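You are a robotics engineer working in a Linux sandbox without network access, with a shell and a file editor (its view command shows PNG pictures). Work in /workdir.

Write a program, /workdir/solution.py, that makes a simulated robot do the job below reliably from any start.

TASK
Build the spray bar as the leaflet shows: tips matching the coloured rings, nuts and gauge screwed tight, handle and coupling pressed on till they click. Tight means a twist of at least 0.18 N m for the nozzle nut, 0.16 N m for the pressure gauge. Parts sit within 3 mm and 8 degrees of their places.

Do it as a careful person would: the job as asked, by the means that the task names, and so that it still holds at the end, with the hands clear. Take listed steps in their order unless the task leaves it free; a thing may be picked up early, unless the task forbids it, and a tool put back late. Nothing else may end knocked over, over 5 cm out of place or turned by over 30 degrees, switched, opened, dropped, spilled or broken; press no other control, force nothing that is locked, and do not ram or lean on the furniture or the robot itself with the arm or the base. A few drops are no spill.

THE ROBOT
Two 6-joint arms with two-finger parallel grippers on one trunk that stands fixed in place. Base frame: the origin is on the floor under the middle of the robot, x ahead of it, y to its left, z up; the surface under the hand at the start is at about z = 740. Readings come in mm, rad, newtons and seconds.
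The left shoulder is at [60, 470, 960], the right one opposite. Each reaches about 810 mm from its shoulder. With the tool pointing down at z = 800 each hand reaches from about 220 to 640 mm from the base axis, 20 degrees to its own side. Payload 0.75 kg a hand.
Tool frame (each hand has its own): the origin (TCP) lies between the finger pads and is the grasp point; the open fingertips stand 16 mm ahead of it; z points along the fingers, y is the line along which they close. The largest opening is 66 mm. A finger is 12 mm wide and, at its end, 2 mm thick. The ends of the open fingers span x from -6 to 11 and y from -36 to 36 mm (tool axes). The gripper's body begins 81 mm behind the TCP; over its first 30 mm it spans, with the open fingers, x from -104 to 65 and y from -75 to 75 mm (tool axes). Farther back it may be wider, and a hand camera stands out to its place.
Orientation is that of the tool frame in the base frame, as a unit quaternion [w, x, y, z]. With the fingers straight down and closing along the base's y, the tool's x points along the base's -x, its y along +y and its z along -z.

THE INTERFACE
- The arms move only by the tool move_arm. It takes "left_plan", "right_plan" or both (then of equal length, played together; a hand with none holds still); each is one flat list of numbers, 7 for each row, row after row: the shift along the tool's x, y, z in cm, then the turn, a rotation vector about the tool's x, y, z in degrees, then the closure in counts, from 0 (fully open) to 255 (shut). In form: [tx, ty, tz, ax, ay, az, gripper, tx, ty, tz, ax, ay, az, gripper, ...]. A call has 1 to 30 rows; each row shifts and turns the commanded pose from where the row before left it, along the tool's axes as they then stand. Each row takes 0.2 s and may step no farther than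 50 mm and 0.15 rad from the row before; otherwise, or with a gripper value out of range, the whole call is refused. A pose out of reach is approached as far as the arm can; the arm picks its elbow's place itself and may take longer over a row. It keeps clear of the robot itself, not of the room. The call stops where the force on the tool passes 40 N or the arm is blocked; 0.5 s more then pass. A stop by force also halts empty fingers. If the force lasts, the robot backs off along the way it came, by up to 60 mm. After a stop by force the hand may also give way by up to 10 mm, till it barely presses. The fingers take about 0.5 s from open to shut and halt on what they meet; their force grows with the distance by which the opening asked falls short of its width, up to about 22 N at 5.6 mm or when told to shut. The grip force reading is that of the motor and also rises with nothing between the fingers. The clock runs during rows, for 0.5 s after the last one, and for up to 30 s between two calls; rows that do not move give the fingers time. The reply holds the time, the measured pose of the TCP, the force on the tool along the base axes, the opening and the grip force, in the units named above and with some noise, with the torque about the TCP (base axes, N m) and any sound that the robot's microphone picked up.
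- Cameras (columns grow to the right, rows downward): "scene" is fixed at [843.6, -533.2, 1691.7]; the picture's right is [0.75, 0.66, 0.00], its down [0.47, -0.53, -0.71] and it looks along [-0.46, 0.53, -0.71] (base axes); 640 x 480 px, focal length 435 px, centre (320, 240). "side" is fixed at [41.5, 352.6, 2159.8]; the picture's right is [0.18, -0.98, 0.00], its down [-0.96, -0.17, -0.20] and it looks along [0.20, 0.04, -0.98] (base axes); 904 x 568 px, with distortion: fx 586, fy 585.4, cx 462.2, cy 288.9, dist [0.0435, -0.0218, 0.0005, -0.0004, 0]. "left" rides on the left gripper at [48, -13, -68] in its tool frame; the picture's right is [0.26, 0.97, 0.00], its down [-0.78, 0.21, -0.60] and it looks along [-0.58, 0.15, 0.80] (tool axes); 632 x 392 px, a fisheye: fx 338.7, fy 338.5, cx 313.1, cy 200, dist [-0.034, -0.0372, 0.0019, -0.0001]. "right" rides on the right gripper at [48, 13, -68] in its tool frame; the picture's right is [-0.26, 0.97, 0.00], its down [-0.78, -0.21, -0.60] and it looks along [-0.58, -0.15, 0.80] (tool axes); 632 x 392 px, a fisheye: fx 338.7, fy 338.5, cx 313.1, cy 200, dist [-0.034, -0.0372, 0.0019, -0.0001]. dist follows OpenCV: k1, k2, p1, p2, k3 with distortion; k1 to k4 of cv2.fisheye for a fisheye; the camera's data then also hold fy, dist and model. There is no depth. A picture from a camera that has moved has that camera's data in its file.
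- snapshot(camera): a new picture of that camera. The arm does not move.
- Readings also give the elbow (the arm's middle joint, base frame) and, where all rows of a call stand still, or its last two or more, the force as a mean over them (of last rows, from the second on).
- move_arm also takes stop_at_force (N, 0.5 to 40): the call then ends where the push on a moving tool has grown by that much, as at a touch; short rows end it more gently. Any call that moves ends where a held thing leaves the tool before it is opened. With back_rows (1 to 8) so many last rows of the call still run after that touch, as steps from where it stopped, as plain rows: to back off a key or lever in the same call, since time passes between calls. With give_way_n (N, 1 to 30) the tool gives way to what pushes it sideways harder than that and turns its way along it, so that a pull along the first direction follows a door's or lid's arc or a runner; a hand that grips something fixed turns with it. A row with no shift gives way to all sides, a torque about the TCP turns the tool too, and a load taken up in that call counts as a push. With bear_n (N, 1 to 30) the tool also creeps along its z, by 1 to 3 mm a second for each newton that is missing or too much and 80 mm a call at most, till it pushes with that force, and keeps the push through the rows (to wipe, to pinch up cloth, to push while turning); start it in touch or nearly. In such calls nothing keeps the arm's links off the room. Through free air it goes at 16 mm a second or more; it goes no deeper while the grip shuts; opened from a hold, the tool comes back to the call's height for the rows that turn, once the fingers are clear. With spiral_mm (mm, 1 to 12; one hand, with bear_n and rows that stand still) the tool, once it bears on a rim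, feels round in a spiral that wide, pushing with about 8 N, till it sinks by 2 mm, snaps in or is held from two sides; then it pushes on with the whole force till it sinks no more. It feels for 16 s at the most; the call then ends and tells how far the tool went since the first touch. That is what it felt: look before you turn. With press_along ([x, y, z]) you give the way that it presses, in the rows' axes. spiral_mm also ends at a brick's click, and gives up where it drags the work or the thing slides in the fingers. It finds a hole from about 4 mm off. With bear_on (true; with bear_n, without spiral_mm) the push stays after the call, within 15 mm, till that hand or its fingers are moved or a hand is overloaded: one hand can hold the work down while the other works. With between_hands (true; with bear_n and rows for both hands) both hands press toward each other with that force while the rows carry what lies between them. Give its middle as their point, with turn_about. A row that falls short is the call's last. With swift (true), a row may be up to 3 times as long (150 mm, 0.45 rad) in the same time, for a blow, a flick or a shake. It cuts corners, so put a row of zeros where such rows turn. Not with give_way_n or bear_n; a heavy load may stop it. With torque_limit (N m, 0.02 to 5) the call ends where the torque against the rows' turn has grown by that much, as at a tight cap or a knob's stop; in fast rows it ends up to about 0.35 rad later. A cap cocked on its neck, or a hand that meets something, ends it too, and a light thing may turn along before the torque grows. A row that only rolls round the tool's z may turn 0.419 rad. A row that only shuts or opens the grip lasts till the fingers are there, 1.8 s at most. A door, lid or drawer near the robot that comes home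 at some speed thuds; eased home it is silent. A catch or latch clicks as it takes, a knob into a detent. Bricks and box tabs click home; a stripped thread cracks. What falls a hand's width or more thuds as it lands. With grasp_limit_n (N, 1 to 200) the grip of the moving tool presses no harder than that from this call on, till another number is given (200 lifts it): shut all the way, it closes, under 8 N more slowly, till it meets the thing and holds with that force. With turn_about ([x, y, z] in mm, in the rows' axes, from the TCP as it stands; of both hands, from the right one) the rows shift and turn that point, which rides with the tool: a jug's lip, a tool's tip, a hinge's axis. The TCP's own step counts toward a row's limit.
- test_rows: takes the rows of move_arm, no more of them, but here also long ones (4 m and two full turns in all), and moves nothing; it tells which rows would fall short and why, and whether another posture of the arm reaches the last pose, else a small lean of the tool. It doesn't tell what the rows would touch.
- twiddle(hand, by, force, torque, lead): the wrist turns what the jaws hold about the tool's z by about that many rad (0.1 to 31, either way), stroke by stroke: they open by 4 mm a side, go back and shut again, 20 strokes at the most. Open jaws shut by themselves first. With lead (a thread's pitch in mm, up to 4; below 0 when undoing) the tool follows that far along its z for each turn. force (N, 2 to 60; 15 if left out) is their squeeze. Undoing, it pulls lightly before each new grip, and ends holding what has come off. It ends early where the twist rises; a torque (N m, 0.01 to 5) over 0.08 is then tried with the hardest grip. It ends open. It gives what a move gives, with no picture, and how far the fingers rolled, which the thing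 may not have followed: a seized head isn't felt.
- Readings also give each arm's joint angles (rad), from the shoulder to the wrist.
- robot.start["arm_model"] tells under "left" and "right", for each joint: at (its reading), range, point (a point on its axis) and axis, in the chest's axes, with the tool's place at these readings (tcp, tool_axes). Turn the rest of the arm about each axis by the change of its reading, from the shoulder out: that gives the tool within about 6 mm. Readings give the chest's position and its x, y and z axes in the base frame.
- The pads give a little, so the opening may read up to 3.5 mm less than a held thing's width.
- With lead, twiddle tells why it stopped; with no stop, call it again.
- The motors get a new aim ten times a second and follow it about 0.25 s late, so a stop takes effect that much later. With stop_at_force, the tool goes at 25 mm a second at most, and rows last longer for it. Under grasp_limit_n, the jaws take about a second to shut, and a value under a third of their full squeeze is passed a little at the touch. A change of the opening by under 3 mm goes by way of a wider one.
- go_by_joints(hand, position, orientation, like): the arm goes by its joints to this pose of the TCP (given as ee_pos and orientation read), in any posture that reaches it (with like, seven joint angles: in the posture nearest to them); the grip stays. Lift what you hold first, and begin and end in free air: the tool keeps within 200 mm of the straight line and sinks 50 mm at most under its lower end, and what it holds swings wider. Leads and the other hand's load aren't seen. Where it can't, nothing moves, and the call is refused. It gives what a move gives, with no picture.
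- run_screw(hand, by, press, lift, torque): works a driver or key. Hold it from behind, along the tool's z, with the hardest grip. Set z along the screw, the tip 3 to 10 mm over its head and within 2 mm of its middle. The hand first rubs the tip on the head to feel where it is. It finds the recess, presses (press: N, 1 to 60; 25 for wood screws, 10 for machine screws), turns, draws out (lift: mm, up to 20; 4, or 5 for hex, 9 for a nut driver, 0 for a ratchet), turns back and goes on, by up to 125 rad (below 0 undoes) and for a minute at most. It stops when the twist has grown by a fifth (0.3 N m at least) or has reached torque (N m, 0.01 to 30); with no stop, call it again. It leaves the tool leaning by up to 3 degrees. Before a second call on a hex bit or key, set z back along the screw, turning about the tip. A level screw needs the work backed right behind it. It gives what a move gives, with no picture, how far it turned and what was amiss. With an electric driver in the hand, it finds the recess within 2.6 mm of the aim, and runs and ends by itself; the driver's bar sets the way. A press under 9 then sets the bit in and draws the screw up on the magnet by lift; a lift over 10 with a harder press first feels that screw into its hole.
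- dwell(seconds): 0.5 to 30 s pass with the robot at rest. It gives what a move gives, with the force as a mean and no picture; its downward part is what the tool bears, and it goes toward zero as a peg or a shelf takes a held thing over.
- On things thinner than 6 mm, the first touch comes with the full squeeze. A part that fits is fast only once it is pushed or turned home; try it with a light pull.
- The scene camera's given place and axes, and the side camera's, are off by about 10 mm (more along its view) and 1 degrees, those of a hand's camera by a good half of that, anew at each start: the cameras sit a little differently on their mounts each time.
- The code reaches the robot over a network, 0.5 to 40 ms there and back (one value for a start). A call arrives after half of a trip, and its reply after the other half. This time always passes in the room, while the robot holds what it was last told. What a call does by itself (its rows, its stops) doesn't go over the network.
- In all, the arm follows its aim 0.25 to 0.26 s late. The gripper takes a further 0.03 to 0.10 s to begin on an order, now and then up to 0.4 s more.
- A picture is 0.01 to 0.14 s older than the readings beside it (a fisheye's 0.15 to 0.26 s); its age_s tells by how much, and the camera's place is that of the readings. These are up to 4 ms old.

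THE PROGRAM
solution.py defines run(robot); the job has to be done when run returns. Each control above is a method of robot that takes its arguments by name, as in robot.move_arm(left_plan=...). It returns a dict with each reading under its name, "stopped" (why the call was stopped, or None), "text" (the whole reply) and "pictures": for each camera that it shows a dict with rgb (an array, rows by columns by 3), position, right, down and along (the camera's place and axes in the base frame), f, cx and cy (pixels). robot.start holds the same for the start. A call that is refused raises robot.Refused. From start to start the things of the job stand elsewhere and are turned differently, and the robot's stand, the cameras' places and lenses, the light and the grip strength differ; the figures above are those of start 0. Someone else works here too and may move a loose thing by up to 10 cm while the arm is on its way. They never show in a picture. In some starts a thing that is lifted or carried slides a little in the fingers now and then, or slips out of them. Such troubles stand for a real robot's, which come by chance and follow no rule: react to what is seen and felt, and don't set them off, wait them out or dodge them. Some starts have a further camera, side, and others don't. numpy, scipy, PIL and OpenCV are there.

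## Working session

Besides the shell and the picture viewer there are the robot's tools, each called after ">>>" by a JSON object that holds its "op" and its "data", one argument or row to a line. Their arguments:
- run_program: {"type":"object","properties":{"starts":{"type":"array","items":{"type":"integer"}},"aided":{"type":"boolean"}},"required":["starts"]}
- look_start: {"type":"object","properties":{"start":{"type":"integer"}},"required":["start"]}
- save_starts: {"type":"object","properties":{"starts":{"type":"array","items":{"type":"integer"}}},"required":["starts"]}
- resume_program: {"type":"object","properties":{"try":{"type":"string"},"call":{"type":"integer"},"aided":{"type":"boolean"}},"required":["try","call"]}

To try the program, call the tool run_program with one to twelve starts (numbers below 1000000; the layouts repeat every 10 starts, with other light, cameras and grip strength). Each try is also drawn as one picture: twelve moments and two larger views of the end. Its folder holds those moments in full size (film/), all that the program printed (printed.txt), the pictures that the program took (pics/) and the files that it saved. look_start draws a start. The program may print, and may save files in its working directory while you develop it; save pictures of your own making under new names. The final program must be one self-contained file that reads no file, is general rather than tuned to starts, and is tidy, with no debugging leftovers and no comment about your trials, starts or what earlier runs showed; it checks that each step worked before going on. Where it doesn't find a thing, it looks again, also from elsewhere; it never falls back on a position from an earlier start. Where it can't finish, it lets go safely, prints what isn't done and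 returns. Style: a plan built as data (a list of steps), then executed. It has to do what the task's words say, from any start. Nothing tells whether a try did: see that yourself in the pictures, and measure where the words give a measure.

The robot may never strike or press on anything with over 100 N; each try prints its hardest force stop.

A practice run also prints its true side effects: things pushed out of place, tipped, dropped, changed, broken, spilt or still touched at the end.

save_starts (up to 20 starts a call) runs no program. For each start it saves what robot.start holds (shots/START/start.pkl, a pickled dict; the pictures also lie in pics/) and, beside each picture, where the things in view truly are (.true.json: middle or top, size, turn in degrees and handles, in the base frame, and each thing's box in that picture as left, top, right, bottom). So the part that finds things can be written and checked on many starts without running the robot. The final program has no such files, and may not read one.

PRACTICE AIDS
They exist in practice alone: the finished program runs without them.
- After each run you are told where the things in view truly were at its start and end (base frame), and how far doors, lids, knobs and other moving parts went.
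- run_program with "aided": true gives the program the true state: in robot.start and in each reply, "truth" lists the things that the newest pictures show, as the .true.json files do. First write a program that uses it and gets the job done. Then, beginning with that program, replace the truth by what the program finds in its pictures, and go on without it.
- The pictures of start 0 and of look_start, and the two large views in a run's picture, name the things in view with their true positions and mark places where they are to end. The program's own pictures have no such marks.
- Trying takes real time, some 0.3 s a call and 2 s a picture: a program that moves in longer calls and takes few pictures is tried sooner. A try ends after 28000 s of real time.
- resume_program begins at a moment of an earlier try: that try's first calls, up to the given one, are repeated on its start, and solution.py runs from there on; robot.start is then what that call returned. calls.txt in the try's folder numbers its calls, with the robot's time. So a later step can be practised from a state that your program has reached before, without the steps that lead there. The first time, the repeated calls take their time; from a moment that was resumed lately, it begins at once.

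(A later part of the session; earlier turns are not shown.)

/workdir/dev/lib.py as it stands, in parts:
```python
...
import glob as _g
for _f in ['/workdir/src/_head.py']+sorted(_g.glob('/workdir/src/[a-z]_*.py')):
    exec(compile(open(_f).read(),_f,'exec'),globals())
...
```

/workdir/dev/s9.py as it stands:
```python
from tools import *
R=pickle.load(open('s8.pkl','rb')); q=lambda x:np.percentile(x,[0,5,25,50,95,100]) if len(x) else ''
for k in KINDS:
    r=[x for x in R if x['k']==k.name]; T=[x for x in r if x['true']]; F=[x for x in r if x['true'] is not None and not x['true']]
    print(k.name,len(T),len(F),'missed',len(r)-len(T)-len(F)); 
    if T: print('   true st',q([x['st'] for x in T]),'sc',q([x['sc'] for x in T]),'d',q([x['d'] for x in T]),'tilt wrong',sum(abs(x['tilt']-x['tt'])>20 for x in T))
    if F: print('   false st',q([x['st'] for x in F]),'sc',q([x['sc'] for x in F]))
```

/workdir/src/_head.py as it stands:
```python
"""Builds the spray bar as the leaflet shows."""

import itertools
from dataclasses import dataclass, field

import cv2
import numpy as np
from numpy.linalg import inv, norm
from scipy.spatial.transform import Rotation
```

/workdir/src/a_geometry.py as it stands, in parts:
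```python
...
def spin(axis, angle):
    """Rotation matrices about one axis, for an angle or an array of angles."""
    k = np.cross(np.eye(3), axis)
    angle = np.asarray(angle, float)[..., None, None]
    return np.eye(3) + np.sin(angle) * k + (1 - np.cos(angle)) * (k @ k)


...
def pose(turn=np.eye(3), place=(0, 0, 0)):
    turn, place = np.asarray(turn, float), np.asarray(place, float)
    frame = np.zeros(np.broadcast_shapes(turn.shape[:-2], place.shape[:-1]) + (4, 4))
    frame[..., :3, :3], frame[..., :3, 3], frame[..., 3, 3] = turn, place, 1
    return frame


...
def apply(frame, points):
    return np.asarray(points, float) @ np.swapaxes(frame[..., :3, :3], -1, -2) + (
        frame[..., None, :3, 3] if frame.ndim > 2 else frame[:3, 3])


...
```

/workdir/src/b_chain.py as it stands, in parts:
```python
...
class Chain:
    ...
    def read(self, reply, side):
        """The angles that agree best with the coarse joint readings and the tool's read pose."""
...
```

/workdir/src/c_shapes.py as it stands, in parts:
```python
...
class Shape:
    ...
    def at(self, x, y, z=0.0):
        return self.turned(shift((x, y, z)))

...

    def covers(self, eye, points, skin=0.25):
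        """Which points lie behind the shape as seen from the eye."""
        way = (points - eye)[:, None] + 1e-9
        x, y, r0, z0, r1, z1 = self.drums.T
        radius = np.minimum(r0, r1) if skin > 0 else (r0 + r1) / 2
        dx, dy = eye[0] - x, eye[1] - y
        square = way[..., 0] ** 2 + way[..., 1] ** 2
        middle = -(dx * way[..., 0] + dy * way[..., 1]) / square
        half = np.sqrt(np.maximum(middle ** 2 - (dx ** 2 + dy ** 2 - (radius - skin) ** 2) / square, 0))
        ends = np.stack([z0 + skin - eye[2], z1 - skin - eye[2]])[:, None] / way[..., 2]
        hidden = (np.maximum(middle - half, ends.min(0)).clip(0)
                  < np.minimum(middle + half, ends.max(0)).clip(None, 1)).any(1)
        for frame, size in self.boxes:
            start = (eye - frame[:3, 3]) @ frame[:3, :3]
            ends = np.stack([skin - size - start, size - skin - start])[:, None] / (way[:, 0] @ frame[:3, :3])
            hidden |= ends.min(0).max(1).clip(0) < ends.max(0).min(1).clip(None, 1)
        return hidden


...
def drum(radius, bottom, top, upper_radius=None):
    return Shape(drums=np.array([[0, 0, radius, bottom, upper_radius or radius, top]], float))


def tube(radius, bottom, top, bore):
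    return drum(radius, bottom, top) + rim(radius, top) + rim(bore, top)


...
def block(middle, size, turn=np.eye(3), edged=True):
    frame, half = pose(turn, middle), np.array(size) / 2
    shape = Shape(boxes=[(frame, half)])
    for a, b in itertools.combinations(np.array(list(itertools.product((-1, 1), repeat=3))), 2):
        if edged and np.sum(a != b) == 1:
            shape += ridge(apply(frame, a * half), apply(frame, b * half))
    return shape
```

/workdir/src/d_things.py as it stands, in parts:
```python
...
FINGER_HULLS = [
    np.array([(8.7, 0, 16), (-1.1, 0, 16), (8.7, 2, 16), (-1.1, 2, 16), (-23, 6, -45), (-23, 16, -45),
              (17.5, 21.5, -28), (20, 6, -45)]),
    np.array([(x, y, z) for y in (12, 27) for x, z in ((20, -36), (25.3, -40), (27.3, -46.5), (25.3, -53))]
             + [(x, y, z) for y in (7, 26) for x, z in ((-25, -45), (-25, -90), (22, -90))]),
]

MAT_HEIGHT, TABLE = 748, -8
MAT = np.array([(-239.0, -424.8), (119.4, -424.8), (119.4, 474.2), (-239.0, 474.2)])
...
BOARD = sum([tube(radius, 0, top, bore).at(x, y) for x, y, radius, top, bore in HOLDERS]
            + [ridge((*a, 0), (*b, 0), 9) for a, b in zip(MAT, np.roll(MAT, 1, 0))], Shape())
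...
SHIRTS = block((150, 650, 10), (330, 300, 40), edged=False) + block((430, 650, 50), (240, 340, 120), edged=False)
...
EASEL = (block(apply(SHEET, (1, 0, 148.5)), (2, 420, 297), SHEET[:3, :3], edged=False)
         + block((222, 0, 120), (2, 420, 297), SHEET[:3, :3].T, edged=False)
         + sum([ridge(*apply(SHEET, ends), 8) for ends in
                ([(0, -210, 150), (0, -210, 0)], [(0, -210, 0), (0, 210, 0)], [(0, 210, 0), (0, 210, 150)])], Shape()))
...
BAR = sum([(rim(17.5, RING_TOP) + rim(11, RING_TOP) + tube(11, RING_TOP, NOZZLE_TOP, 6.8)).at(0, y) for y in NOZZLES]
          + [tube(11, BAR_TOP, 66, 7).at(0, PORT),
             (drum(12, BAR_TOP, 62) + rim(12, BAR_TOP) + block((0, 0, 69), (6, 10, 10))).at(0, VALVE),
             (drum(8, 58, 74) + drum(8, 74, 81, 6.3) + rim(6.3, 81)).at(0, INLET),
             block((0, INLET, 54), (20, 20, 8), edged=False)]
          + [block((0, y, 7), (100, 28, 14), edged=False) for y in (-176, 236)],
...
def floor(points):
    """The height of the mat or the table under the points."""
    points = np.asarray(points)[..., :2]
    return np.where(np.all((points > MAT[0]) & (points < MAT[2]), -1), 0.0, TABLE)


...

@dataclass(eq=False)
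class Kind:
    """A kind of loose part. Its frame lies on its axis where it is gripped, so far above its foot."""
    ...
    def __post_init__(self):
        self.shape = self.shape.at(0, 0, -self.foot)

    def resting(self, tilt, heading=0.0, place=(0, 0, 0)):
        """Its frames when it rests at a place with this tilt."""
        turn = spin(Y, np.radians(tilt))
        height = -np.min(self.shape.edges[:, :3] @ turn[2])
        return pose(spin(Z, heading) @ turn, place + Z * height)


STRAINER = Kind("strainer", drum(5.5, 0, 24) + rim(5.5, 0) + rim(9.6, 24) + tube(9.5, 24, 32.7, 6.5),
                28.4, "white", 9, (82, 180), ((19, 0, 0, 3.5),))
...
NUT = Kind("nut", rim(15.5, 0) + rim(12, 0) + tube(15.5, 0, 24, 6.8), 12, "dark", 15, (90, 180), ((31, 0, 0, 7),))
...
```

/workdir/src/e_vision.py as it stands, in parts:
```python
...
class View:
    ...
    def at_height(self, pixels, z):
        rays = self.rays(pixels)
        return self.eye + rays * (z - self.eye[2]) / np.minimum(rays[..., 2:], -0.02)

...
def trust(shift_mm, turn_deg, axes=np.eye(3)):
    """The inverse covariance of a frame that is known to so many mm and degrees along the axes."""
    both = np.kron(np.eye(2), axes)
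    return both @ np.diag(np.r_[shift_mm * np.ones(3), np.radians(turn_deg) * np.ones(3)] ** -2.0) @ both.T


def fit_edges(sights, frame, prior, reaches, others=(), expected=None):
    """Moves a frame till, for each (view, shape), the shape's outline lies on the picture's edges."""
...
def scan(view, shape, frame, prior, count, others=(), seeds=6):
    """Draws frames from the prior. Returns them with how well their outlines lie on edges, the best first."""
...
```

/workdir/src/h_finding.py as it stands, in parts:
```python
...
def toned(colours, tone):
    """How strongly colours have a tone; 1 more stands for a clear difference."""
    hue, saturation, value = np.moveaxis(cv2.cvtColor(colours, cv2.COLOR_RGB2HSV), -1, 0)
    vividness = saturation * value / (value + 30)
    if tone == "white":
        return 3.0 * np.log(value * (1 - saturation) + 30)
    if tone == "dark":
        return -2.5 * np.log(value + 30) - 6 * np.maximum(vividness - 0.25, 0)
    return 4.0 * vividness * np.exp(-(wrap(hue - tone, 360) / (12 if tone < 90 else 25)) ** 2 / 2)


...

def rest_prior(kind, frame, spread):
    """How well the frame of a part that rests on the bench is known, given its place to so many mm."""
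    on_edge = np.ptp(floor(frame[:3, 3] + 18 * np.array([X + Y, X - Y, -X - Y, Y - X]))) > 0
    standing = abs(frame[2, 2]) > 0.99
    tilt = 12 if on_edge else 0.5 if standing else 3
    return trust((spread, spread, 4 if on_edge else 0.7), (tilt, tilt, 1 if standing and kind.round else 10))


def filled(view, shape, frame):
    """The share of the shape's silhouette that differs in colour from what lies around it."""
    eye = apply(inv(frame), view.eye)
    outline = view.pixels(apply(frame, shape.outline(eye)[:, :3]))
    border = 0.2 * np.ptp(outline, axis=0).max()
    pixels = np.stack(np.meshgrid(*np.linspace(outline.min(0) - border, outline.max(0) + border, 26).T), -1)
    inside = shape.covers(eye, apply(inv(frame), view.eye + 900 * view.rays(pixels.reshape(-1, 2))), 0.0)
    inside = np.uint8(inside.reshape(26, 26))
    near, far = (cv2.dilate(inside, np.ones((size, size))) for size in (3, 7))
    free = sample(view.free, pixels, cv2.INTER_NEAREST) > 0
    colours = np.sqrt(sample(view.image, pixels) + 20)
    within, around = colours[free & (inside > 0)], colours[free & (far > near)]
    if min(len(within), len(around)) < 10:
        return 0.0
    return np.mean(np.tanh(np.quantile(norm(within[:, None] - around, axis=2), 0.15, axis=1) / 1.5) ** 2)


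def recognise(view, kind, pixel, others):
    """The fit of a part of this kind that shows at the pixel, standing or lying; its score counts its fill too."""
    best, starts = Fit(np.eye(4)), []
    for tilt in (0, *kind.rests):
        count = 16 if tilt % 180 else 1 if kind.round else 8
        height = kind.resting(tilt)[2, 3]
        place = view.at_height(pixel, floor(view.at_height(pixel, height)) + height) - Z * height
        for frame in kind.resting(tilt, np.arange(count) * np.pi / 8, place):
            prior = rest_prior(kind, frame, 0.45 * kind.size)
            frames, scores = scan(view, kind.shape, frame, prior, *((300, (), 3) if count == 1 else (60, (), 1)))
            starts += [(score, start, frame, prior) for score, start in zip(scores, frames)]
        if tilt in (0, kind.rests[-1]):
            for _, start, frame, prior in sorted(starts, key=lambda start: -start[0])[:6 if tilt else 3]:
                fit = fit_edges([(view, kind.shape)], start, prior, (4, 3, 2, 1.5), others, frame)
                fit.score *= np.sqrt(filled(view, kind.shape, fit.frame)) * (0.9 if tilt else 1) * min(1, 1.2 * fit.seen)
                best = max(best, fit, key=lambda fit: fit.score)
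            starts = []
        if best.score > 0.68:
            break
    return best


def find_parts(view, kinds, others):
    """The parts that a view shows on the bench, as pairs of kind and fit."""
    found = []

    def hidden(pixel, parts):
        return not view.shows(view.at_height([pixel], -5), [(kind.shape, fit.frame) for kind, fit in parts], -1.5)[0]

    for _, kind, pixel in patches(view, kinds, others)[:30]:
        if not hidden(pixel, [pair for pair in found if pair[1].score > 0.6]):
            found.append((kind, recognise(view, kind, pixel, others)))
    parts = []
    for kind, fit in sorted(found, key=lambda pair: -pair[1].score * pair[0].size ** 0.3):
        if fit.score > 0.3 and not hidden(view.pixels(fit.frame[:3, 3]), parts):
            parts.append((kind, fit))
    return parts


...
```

View /workdir/v/a.png

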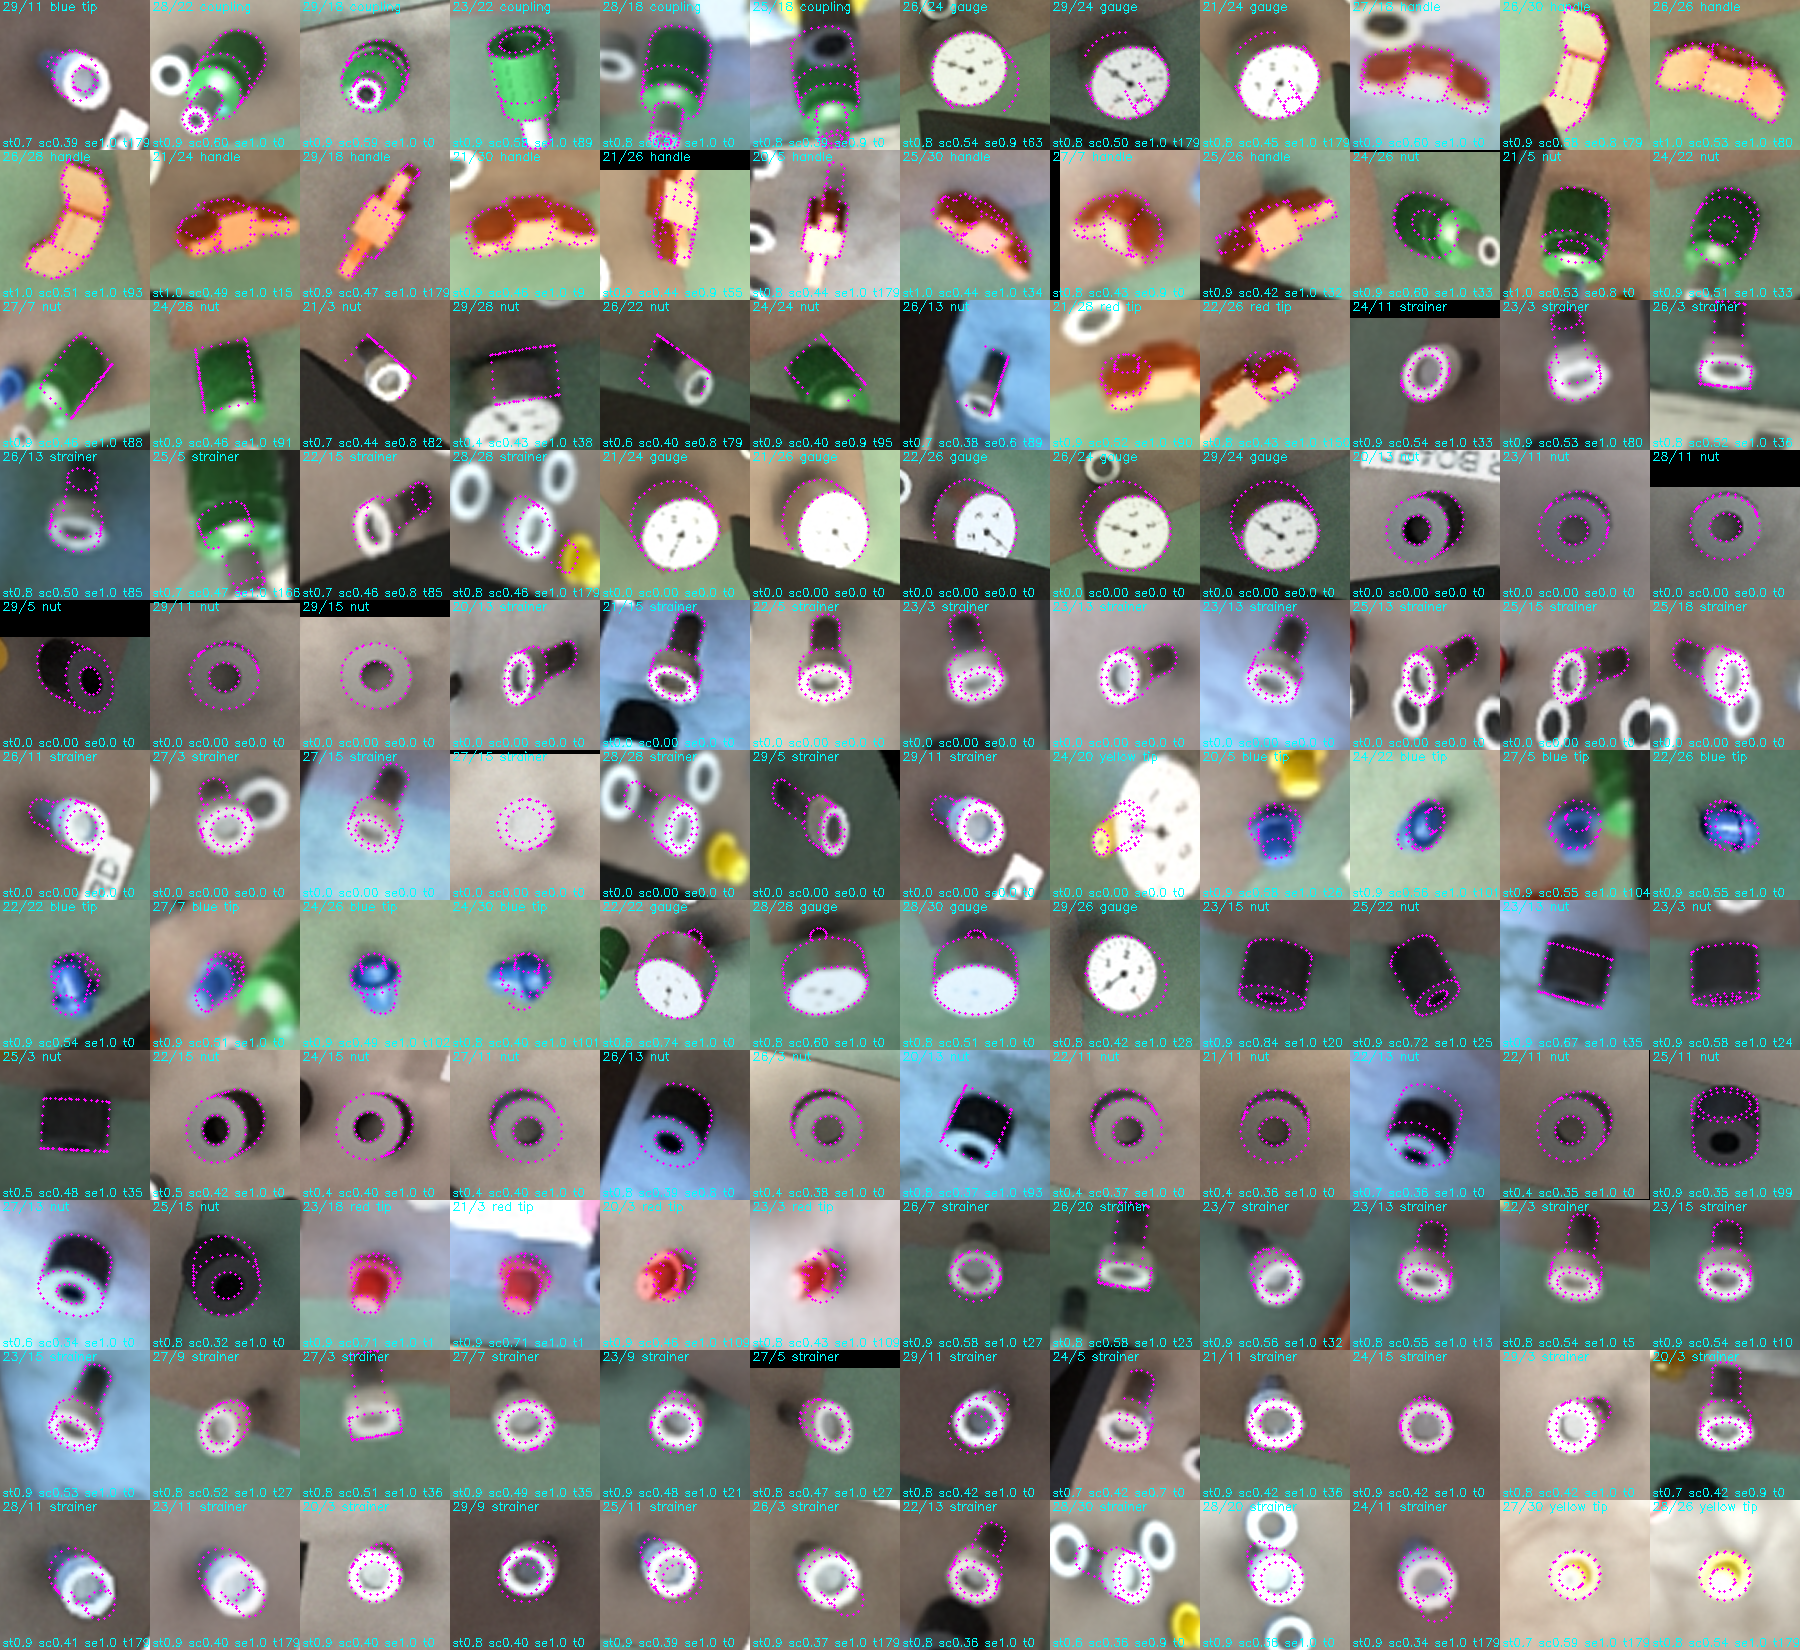

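```bash
cd /workdir; python3 - <<'E'
p='src/d_things.py'; s=open(p).read()
s=s.replace("tube(9.5, 24, 32.7, 6.5)","tube(9.5, 24, 32.7, 6.2)")
s=s.replace('''        self.shape = self.shape.at(0, 0, -self.foot)
''','''        self.base = norm(self.shape.edges[self.shape.edges[:, 2] < 0.1, :2], axis=1).max()
        self.shape = self.shape.at(0, 0, -self.foot)
''')
s=s.replace('''MAT_HEIGHT, TABLE''','''PAD = np.array([3.0, 0.0, 16.0])    # midway between the fingertips
HAND = sum([block((x0 / 2 + x1 / 2, 0, z0 / 2 + z1 / 2), (x1 - x0, 2 * y, z1 - z0), edged=False)
            for x0, x1, y, z0, z1 in [(-25, 25, 75, -111, -62), (-112, -55, 23, -155, -100), (35, 66, 25, -90, -60),
                                      (-55, 45, 30, -125, -85)]], drum(37, -250, -111))

MAT_HEIGHT, TABLE''',1)
open(p,'w').write(s)
p='src/c_shapes.py'; s=open(p).read()
s=s.replace('''    def covers(self''','''    def skin(self, spacing):
        """Points all over the surface."""
        def spread(low, high):
            return np.linspace(low, high, 2 + int(np.max(np.abs(np.subtract(high, low))) / spacing))

        points = [np.zeros((0, 3))]
        for x, y, r0, z0, r1, z1 in self.drums:
            for radius, z in np.vstack([spread(*ends) for ends in itertools.pairwise(
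                    [(0, z0), (r0, z0), (r1, z1), (0, z1)])]):
                angle = spread(0, 2 * np.pi * radius)[1:] / (radius + 1e-9)
                points.append(np.column_stack([x + radius * np.cos(angle), y + radius * np.sin(angle), z + 0 * angle]))
        for frame, half in self.boxes:
            for axis in range(3):
                sides = [(-size, size) if other == axis else spread(-size, size) for other, size in enumerate(half)]
                points.append(apply(frame, np.stack(np.meshgrid(*sides), -1).reshape(-1, 3)))
        return np.unique(np.vstack(points).round(2), axis=0)

    @functools.cached_property
    def points(self):
        return self.skin(3.0)

    def covers(self''')
s=s.replace("@dataclass\nclass Shape","@dataclass(eq=False)\nclass Shape")
open(p,'w').write(s)
p='src/_head.py'; s=open(p).read()
s=s.replace("import itertools","import functools\nimport itertools"); open(p,'w').write(s)
p='src/h_finding.py'; s=open(p).read()
s=s.replace("- 6 * np.maximum(vividness - 0.25, 0)","- 8 * np.maximum(vividness - 0.15, 0)")
a=s.index('def rest_prior'); b=s.index('def filled')
s=s[:a]+'''def grounds(place, radius):
    """The levels that the bench has within a radius of the place."""
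    return set(floor(place + radius * np.array([X + Y, X - Y, -X - Y, Y - X])))


def rest_prior(kind, frame, spread):
    """How well the frame of a part that rests on the bench is known, given its place to so many mm."""
    standing = abs(frame[2, 2]) > 0.99
    on_edge = len(grounds(frame[:3, 3], 18)) > 1 and (kind.base > 8 or not standing)
    tilt = 12 if on_edge else 0.5 if standing else 3
    return trust((spread, spread, 4 if on_edge else 0.7), (tilt, tilt, 1 if standing and kind.round else 10))


'''+s[b:]
a=s.index('def recognise'); b=s.index('def find_parts')
s=s[:a]+'''def rate_part(view, kind, start, expected, prior, others):
    """Fits a part; the score also counts how well it is filled and how likely its posture is."""
    fit = fit_edges([(view, kind.shape)], start, prior, (4, 3, 2, 1.5), others, expected)
    if fit.count:
        fit.score *= (filled(view, kind.shape, fit.frame) ** 0.4 * min(1, 1.2 * fit.seen)
                      * np.interp(fit.frame[2, 2], (-1, 0.5, 1), (0.75, 0.88, 1)))
    return fit


def recognise(view, kind, pixel, others):
    """The fit of a part of this kind that shows at the pixel, standing or else lying."""
    best = Fit(np.eye(4))
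    for tilts, tries in (((0,), 4), (kind.rests, 6)):
        starts = []
        for tilt, ground in itertools.product(tilts, (0, TABLE)):
            count = 16 if tilt % 180 else 1 if kind.round else 8
            height = kind.resting(tilt)[2, 3]
            place = view.at_height(pixel, ground + height) - Z * height
            if ground in grounds(place, 0.5 * kind.size):
                for frame in kind.resting(tilt, np.arange(count) * np.pi / 8, place):
                    prior = rest_prior(kind, frame, 0.45 * kind.size)
                    frames, scores = scan(view, kind.shape, frame, prior, *((300, (), 3) if count == 1 else (60, (), 1)))
                    starts += [(score, start, frame, prior) for score, start in zip(scores, frames)]
        for start in sorted(starts, key=lambda start: -start[0])[:tries]:
            best = max(best, rate_part(view, kind, *start[1:], others), key=lambda fit: fit.score)
        if best.score > 0.66:
            break
    return best


'''+s[b:]
open(p,'w').write(s)
E
cat > src/i_room.py <<'E'
# ---------------------------------------------------------------- room for the hand

def finger_points(opening):
    points = []
    for hull in FINGER_HULLS:
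        shares = np.linspace(0, 1, 9)[:, None, None, None]
        between = (hull[:, None] + shares * (hull - hull[:, None])).reshape(-1, 3)
        points.append(between[np.unique((between / (6, 9, 7)).round(), axis=0, return_index=True)[1]])
    points = np.vstack(points + FINGER_HULLS) + Y * opening / 2
    return np.vstack([points, points * (1, -1, 1)])


class Room:
    """Height maps of what stands on the bench, grown by several margins."""

    CORNER, STEP, CELLS = np.array([-480.0, -760.0]), 2.0, (520, 800)
    MARGINS = (2, 5, 9, 15, 24)
    PRICES = np.array([np.inf, 4.0, 1.2, 0.4, 0.1, 0.0])     # by how many of the margins are kept
    BODY = HAND.skin(15.0)

    def __init__(self, things):
        heights = np.full(self.CELLS, -99, np.float32)
        for shape, frame in things:
            points = apply(frame, shape.points)
            np.maximum.at(heights, self._cells(points), points[:, 2])
        self.maps = [cv2.dilate(heights, cv2.getStructuringElement(cv2.MORPH_ELLIPSE, (margin + 1 | 1,) * 2))
                     + 0.6 * margin for margin in self.MARGINS]

    def _cells(self, points):
        cells = np.int32((points[..., :2] - self.CORNER) / self.STEP + 0.5)
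        return cells[..., 0].clip(0, self.CELLS[0] - 1), cells[..., 1].clip(0, self.CELLS[1] - 1)

    def kept(self, frames, points, above):
        """How many of the margins the points keep in each frame; none unless so far above the bench."""
        points = apply(np.float32(frames), points)
        cells = self._cells(points)
        going = np.flatnonzero(np.all(points[..., 2] > floor(points) + above, 1))
        kept = np.zeros(len(frames), int)
        for heights in self.maps:
            going = going[np.all(points[going, :, 2] > heights[cells[0][going], cells[1][going]], 1)]
            kept[going] += 1
        return kept

    def price(self, tools, opening):
        """What it costs in room to have the hand at these frames with its fingers this far apart."""
        price = self.PRICES[self.kept(tools, finger_points(opening), 1.0)]
        fits = np.isfinite(price)
        price[fits] += self.PRICES[np.maximum(self.kept(tools[fits], self.BODY, 5.0) - 1, 0)] - self.PRICES[-2]
        return price
E
python3 --version; cd dev; python3 s8.py 20,21,22,23,24,25,26,27,28,29; python3 s9.py; python3 -c "
from tools import *
print(len(finger_points(40)),len(Room.BODY),[len(s.points) for s in (BOARD,BAR,SHIRTS,EASEL,NUT.shape)])
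t=time.time(); r=Room([(s,np.eye(4)) for s in (BOARD,BAR,SHIRTS,EASEL)]); print(time.time()-t)
F=pose(spin(Z,np.random.rand(2000)*6)@DOWN,np.random.rand(2000,3)*[300,600,40]-[250,300,-16]); t=time.time(); p=r.price(F,40); print(time.time()-t,np.isfinite(p).mean())"
```

```text
Python 3.13.15
time 77.41668701171875 patches 75.78044128417969 651
strainer 126 12 missed 17
   true st [0.6  0.73 0.8  0.84 0.92 0.96] sc [0.31 0.4  0.49 0.55 0.72 0.78] d [ 0.1   0.13  0.31  0.65  4.7  11.16] tilt wrong 2
   false st [0.54 0.59 0.67 0.76 0.9  0.91] sc [0.3  0.31 0.34 0.36 0.59 0.6 ]
red tip 68 6 missed 0
   true st [0.52 0.82 0.9  0.92 0.97 0.98] sc [0.41 0.52 0.68 0.74 0.85 0.89] d [ 0.03  0.14  0.29  0.47  5.28 11.73] tilt wrong 0
   false st [0.71 0.72 0.75 0.76 0.87 0.87] sc [0.31 0.32 0.33 0.35 0.49 0.51]
yellow tip 62 1 missed 1
   true st [0.61 0.74 0.92 0.96 0.98 0.99] sc [0.44 0.49 0.62 0.68 0.78 0.81] d [0.06 0.11 0.24 0.49 2.52 8.83] tilt wrong 1
   false st [0.6 0.6 0.6 0.6 0.6 0.6] sc [0.3 0.3 0.3 0.3 0.3 0.3]
blue tip 39 3 missed 0
   true st [0.81 0.84 0.9  0.93 0.98 0.98] sc [0.37 0.47 0.6  0.75 0.83 0.87] d [0.11 0.16 0.29 0.47 4.55 7.36] tilt wrong 3
   false st [0.66 0.66 0.67 0.68 0.68 0.68] sc [0.33 0.34 0.34 0.36 0.42 0.43]
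nut 177 26 missed 6
   true st [0.36 0.41 0.59 0.69 0.93 0.97] sc [0.33 0.42 0.53 0.64 0.83 0.9 ] d [0.06 0.19 0.54 0.9  3.88 9.87] tilt wrong 1
   false st [0.46 0.47 0.54 0.58 0.88 0.98] sc [0.31 0.31 0.33 0.34 0.42 0.53]
gauge 33 1 missed 3
   true st [0.7  0.72 0.79 0.82 0.89 0.91] sc [0.45 0.5  0.56 0.62 0.79 0.82] d [ 0.05  0.09  0.3   0.65  8.8  10.38] tilt wrong 1
   false st [0.84 0.84 0.84 0.84 0.84 0.84] sc [0.38 0.38 0.38 0.38 0.38 0.38]
coupling 0 39 missed 0
   false st [0.74 0.78 0.85 0.9  0.94 0.95] sc [0.31 0.37 0.59 0.63 0.85 0.87]
handle 0 31 missed 0
   false st [0.81 0.82 0.9  0.95 0.98 0.99] sc [0.35 0.39 0.46 0.65 0.81 0.82]
510 732 [2098, 15053, 62820, 57368, 500]
0.02805304527282715
0.15133929252624512 0.6085
```

```bash
cd /workdir; ls -la src dev | head -80; wc -l src/*.py; cat src/_head.py src/a_geometry.py src/b_chain.py
```

```text
dev:
total 391976
drwxr-xr-x 3 agent agent      4096 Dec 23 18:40 .
drwxr-xr-x 9 agent agent      4096 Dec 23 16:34 ..
drwxr-xr-x 2 agent agent      4096 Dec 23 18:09 __pycache__
-rw-r--r-- 1 agent agent       182 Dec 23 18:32 a.py
-rw-r--r-- 1 agent agent      1204 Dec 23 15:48 an1.py
-rw-r--r-- 1 agent agent      1054 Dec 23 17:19 an10.py
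-rw-r--r-- 1 agent agent       440 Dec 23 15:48 an2.py
-rw-r--r-- 1 agent agent       462 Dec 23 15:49 an3.py
-rw-r--r-- 1 agent agent      2008 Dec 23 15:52 an4.py
-rw-r--r-- 1 agent agent      1651 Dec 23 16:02 an5.py
-rw-r--r-- 1 agent agent      2556 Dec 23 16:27 an6.py
-rw-r--r-- 1 agent agent      1257 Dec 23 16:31 an7.py
-rw-r--r-- 1 agent agent      1869 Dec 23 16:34 an8.py
-rw-r--r-- 1 agent agent      1834 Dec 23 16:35 an9.py
-rw-r--r-- 1 agent agent     17214 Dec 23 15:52 b0.pkl
-rw-r--r-- 1 agent agent      7485 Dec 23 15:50 ba.py
-rw-r--r-- 1 agent agent      3035 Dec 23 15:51 ba2.py
-rw-r--r-- 1 agent agent     13165 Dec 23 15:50 c0.pkl
-rw-r--r-- 1 agent agent      1148 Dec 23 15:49 cam0.py
-rw-r--r-- 1 agent agent      1234 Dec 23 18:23 cover.py
-rw-r--r-- 1 agent agent      1742 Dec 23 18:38 easels.pkl
-rw-r--r-- 1 agent agent      7553 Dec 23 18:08 exp.py
-rw-r--r-- 1 agent agent       607 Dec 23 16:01 grid.py
-rw-r--r-- 1 agent agent      2269 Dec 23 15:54 kin.py
-rw-r--r-- 1 agent agent       688 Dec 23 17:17 lagshow.py
-rw-r--r-- 1 agent agent       910 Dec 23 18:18 lay.py
-rw-r--r-- 1 agent agent       281 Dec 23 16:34 lib.py
-rw-r--r-- 1 agent agent      5589 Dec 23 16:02 m6.pkl
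-rw-r--r-- 1 agent agent       857 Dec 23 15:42 rec.py
-rw-r--r-- 1 agent agent 139054767 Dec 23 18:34 s1.pkl
-rw-r--r-- 1 agent agent       271 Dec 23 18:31 s1.py
-rw-r--r-- 1 agent agent       655 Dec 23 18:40 s10.py
-rw-r--r-- 1 agent agent      1067 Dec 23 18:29 s2.py
-rw-r--r-- 1 agent agent       863 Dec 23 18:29 s3.py
-rw-r--r-- 1 agent agent      1731 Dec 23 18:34 s4.py
-rw-r--r-- 1 agent agent      1533 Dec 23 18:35 s5.py
-rw-r--r-- 1 agent agent       620 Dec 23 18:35 s6.py
-rw-r--r-- 1 agent agent       364 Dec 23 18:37 s7.py
-rw-r--r-- 1 agent agent    201982 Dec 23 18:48 s8.pkl
-rw-r--r-- 1 agent agent      1439 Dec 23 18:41 s8.py
-rw-r--r-- 1 agent agent       581 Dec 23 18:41 s9.py
-rw-r--r-- 1 agent agent       395 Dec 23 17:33 show.py
-rw-r--r-- 1 agent agent       675 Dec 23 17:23 stepshow.py
-rw-r--r-- 1 agent agent       275 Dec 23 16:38 t1.py
-rw-r--r-- 1 agent agent       751 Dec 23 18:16 t10.py
-rw-r--r-- 1 agent agent      1210 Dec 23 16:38 t2.py
-rw-r--r-- 1 agent agent 158608447 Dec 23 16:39 t3.pkl
-rw-r--r-- 1 agent agent       769 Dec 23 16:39 t3.py
-rw-r--r-- 1 agent agent       897 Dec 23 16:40 t4.py
-rw-r--r-- 1 agent agent 103233259 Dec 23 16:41 t5.pkl
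-rw-r--r-- 1 agent agent       136 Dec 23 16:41 t5.py
-rw-r--r-- 1 agent agent       339 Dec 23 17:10 t6.py
-rw-r--r-- 1 agent agent      2042 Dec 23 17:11 t7.py
-rw-r--r-- 1 agent agent      1669 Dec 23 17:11 t8.py
-rw-r--r-- 1 agent agent       647 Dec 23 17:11 t9.py
-rw-r--r-- 1 agent agent      6366 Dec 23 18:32 tools.py
-rw-r--r-- 1 agent agent     13672 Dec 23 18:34 truth.pkl

src:
total 80
drwxr-xr-x 2 agent agent  4096 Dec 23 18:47 .
drwxr-xr-x 9 agent agent  4096 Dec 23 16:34 ..
-rw-r--r-- 1 agent agent   236 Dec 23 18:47 _head.py
-rw-r--r-- 1 agent agent  2690 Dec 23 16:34 a_geometry.py
-rw-r--r-- 1 agent agent  3544 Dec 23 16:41 b_chain.py
-rw-r--r-- 1 agent agent  5370 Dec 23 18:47 c_shapes.py
-rw-r--r-- 1 agent agent  5681 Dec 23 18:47 d_things.py
-rw-r--r-- 1 agent agent 12609 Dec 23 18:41 e_vision.py
-rw-r--r-- 1 agent agent  4644 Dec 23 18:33 f_calibration.py
-rw-r--r-- 1 agent agent  4218 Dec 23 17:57 g_arm.py
-rw-r--r-- 1 agent agent  7215 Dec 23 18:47 h_finding.py
-rw-r--r-- 1 agent agent  2389 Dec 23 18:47 i_room.py
   10 src/_head.py
   87 src/a_geometry.py
   63 src/b_chain.py
  110 src/c_shapes.py
   96 src/d_things.py
  230 src/e_vision.py
   93 src/f_calibration.py
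   92 src/g_arm.py
  130 src/h_finding.py
   49 src/i_room.py
  960 total
"""Builds the spray bar as the leaflet shows."""

import functools
import itertools
from dataclasses import dataclass, field

import cv2
import numpy as np
from numpy.linalg import inv, norm
from scipy.spatial.transform import Rotation
# ---------------------------------------------------------------- geometry

X, Y, Z = np.eye(3)
DOWN = np.diag([-1.0, 1.0, -1.0])


def unit(v):
    v = np.asarray(v, float)
    return v / (np.linalg.norm(v, axis=-1, keepdims=True) + 1e-12)


def rot(v):
    return Rotation.from_rotvec(np.asarray(v, float)).as_matrix()


def spin(axis, angle):
    """Rotation matrices about one axis, for an angle or an array of angles."""
    k = np.cross(np.eye(3), axis)
    angle = np.asarray(angle, float)[..., None, None]
    return np.eye(3) + np.sin(angle) * k + (1 - np.cos(angle)) * (k @ k)


def swing(a, b):
    """The shortest rotation that takes the direction a to the direction b."""
    axis = np.cross(a, b)
    if np.linalg.norm(axis) < 1e-9:
        axis = np.cross(a, X if abs(a[0]) < 0.9 else Y)
    return rot(unit(axis) * angle_between(a, b))


def nearest_rotation(matrix):
    u, _, v = np.linalg.svd(matrix)
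    return u @ v


def angle_between(a, b):
    return np.arccos(np.clip(np.sum(unit(a) * unit(b), -1), -1, 1))


def wrap(angle, period=2 * np.pi):
    return (angle + period / 2) % period - period / 2


def pose(turn=np.eye(3), place=(0, 0, 0)):
    turn, place = np.asarray(turn, float), np.asarray(place, float)
    frame = np.zeros(np.broadcast_shapes(turn.shape[:-2], place.shape[:-1]) + (4, 4))
    frame[..., :3, :3], frame[..., :3, 3], frame[..., 3, 3] = turn, place, 1
    return frame


def shift(offset):
    return pose(place=offset)


def apply(frame, points):
    return np.asarray(points, float) @ np.swapaxes(frame[..., :3, :3], -1, -2) + (
        frame[..., None, :3, 3] if frame.ndim > 2 else frame[:3, 3])


def nudged(frame, step):
    """The frame shifted by step[:3] and turned about its own origin by step[3:]."""
    return pose(rot(step[..., 3:]) @ frame[..., :3, :3], frame[..., :3, 3] + step[..., :3])


def gap(a, b):
    """The step that nudges frame b onto frame a."""
    turn = Rotation.from_matrix(a[..., :3, :3] @ np.swapaxes(b[..., :3, :3], -1, -2))
    return np.concatenate([a[..., :3, 3] - b[..., :3, 3], turn.as_rotvec()], -1)


def line(a, b, count):
    """So many frames on the straight way from a to b, without a itself."""
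    return nudged(a, np.linspace(0, 1, count + 1)[1:, None] * gap(b, a))


def turned_about(point, turn):
    return pose(turn, point - turn @ point)


def flat_distance(a, b):
    return np.linalg.norm(np.asarray(a)[..., :2] - np.asarray(b)[..., :2], axis=-1)


def slope(function, x, step=1e-5):
    """A function's value and its derivatives, the latter along the last axis."""
    value = function(x)
    return value, np.stack([function(x + d) - value for d in np.eye(len(x)) * step], -1) / step
# ---------------------------------------------------------------- one arm's joints

class Chain:
    """Kinematics in the angles heading, lift, bend, forearm roll, wrist pitch and tool roll."""

    JOINTS = [0, 1, 3, 4, 5, 6]
    TOOL = spin(Y, -np.pi / 2) @ DOWN

    def __init__(self, start, side):
        model = start["arm_model"][side]
        chest = pose(np.transpose(start["chest axes"]), start["chest position"])
        points = apply(chest, model["point"])[self.JOINTS]
        tool = chest @ pose(nearest_rotation(np.transpose(model["tool_axes"])), model["tcp"])
        self.shoulder = points[1]
        self.upper, self.fore, self.hand = np.linalg.norm(
            [points[2] - points[1], points[4] - points[2], tool[:3, 3] - points[4]], axis=1)
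        angles = self.inverse(tool)
        ways = slope(lambda a: gap(self.forward(a), tool), angles)[1][3:].T
        self.sign = np.sign(np.sum(ways * np.array(model["axis"])[self.JOINTS], 1))
        self.zero = angles - self.sign * np.array(model["at"])[self.JOINTS]
        ends = self.zero[:, None] + self.sign[:, None] * np.array(model["range"])[self.JOINTS]
        self.low, self.high = ends.min(1) + 0.06, ends.max(1) - 0.06
        self.low[2], self.low[4] = 0.3, 0.25

    def forward(self, angles):
        heading, lift, bend, roll, pitch, twist = np.moveaxis(angles, -1, 0)
        upper = spin(Z, heading) @ spin(Y, -lift)
        fore = upper @ spin(Y, bend)
        hand = fore @ spin(X, roll) @ spin(Y, pitch) @ spin(X, twist)
        place = self.upper * upper[..., 0] + self.fore * fore[..., 0] + self.hand * hand[..., 0]
        return pose(hand @ self.TOOL, self.shoulder + place)

    def inverse(self, tool):
        wrist = tool[..., :3, 3] - self.hand * tool[..., :3, 2] - self.shoulder
        span = np.linalg.norm(wrist, axis=-1)
        heading = np.arctan2(wrist[..., 1], wrist[..., 0])
        rise = np.arcsin(wrist[..., 2] / span)
        up, down = (np.arccos(np.clip((a * a + span * span - b * b) / (2 * a * span), -1, 1))
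                    for a, b in ((self.upper, self.fore), (self.fore, self.upper)))
        hand = spin(Y, rise - down) @ spin(Z, -heading) @ tool[..., :3, :3] @ self.TOOL.T
        return np.stack([heading, rise + up, up + down,
                         np.arctan2(hand[..., 1, 0], -hand[..., 2, 0]),
                         np.arccos(np.clip(hand[..., 0, 0], -1, 1)),
                         np.arctan2(hand[..., 0, 1], hand[..., 0, 2])], -1)

    def loads(self, angles):
        """How hard the arm's weight bears on shoulder, elbow and wrist; about 1 when stretched out."""
        lift, bend, pitch = angles[..., 1], angles[..., 2], angles[..., 4]
        wrist = np.cos(lift - bend - pitch)
        elbow = np.cos(lift - bend) + 0.3 * wrist
        return np.stack([0.65 * np.cos(lift) + 0.4 * elbow, elbow, wrist], -1)

    def allows(self, angles):
        return np.all((angles > self.low) & (angles < self.high), -1)

    def read(self, reply, side):
        """The angles that agree best with the coarse joint readings and the tool's read pose."""
        angles = self.zero + self.sign * np.array(reply[side + "_joint angles"])[self.JOINTS]
        turn = Rotation.from_quat(np.roll(reply[side + "_orientation"], -1)).as_matrix()
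        tool = pose(turn, reply[side + "_ee_pos"])
        noise = np.repeat([0.08, 0.0006], 3)
        miss, rate = slope(lambda a: gap(self.forward(a), tool) / noise, angles)
        return angles - np.linalg.solve(rate.T @ rate + np.eye(6) / 0.0007 ** 2, rate.T @ miss)
```

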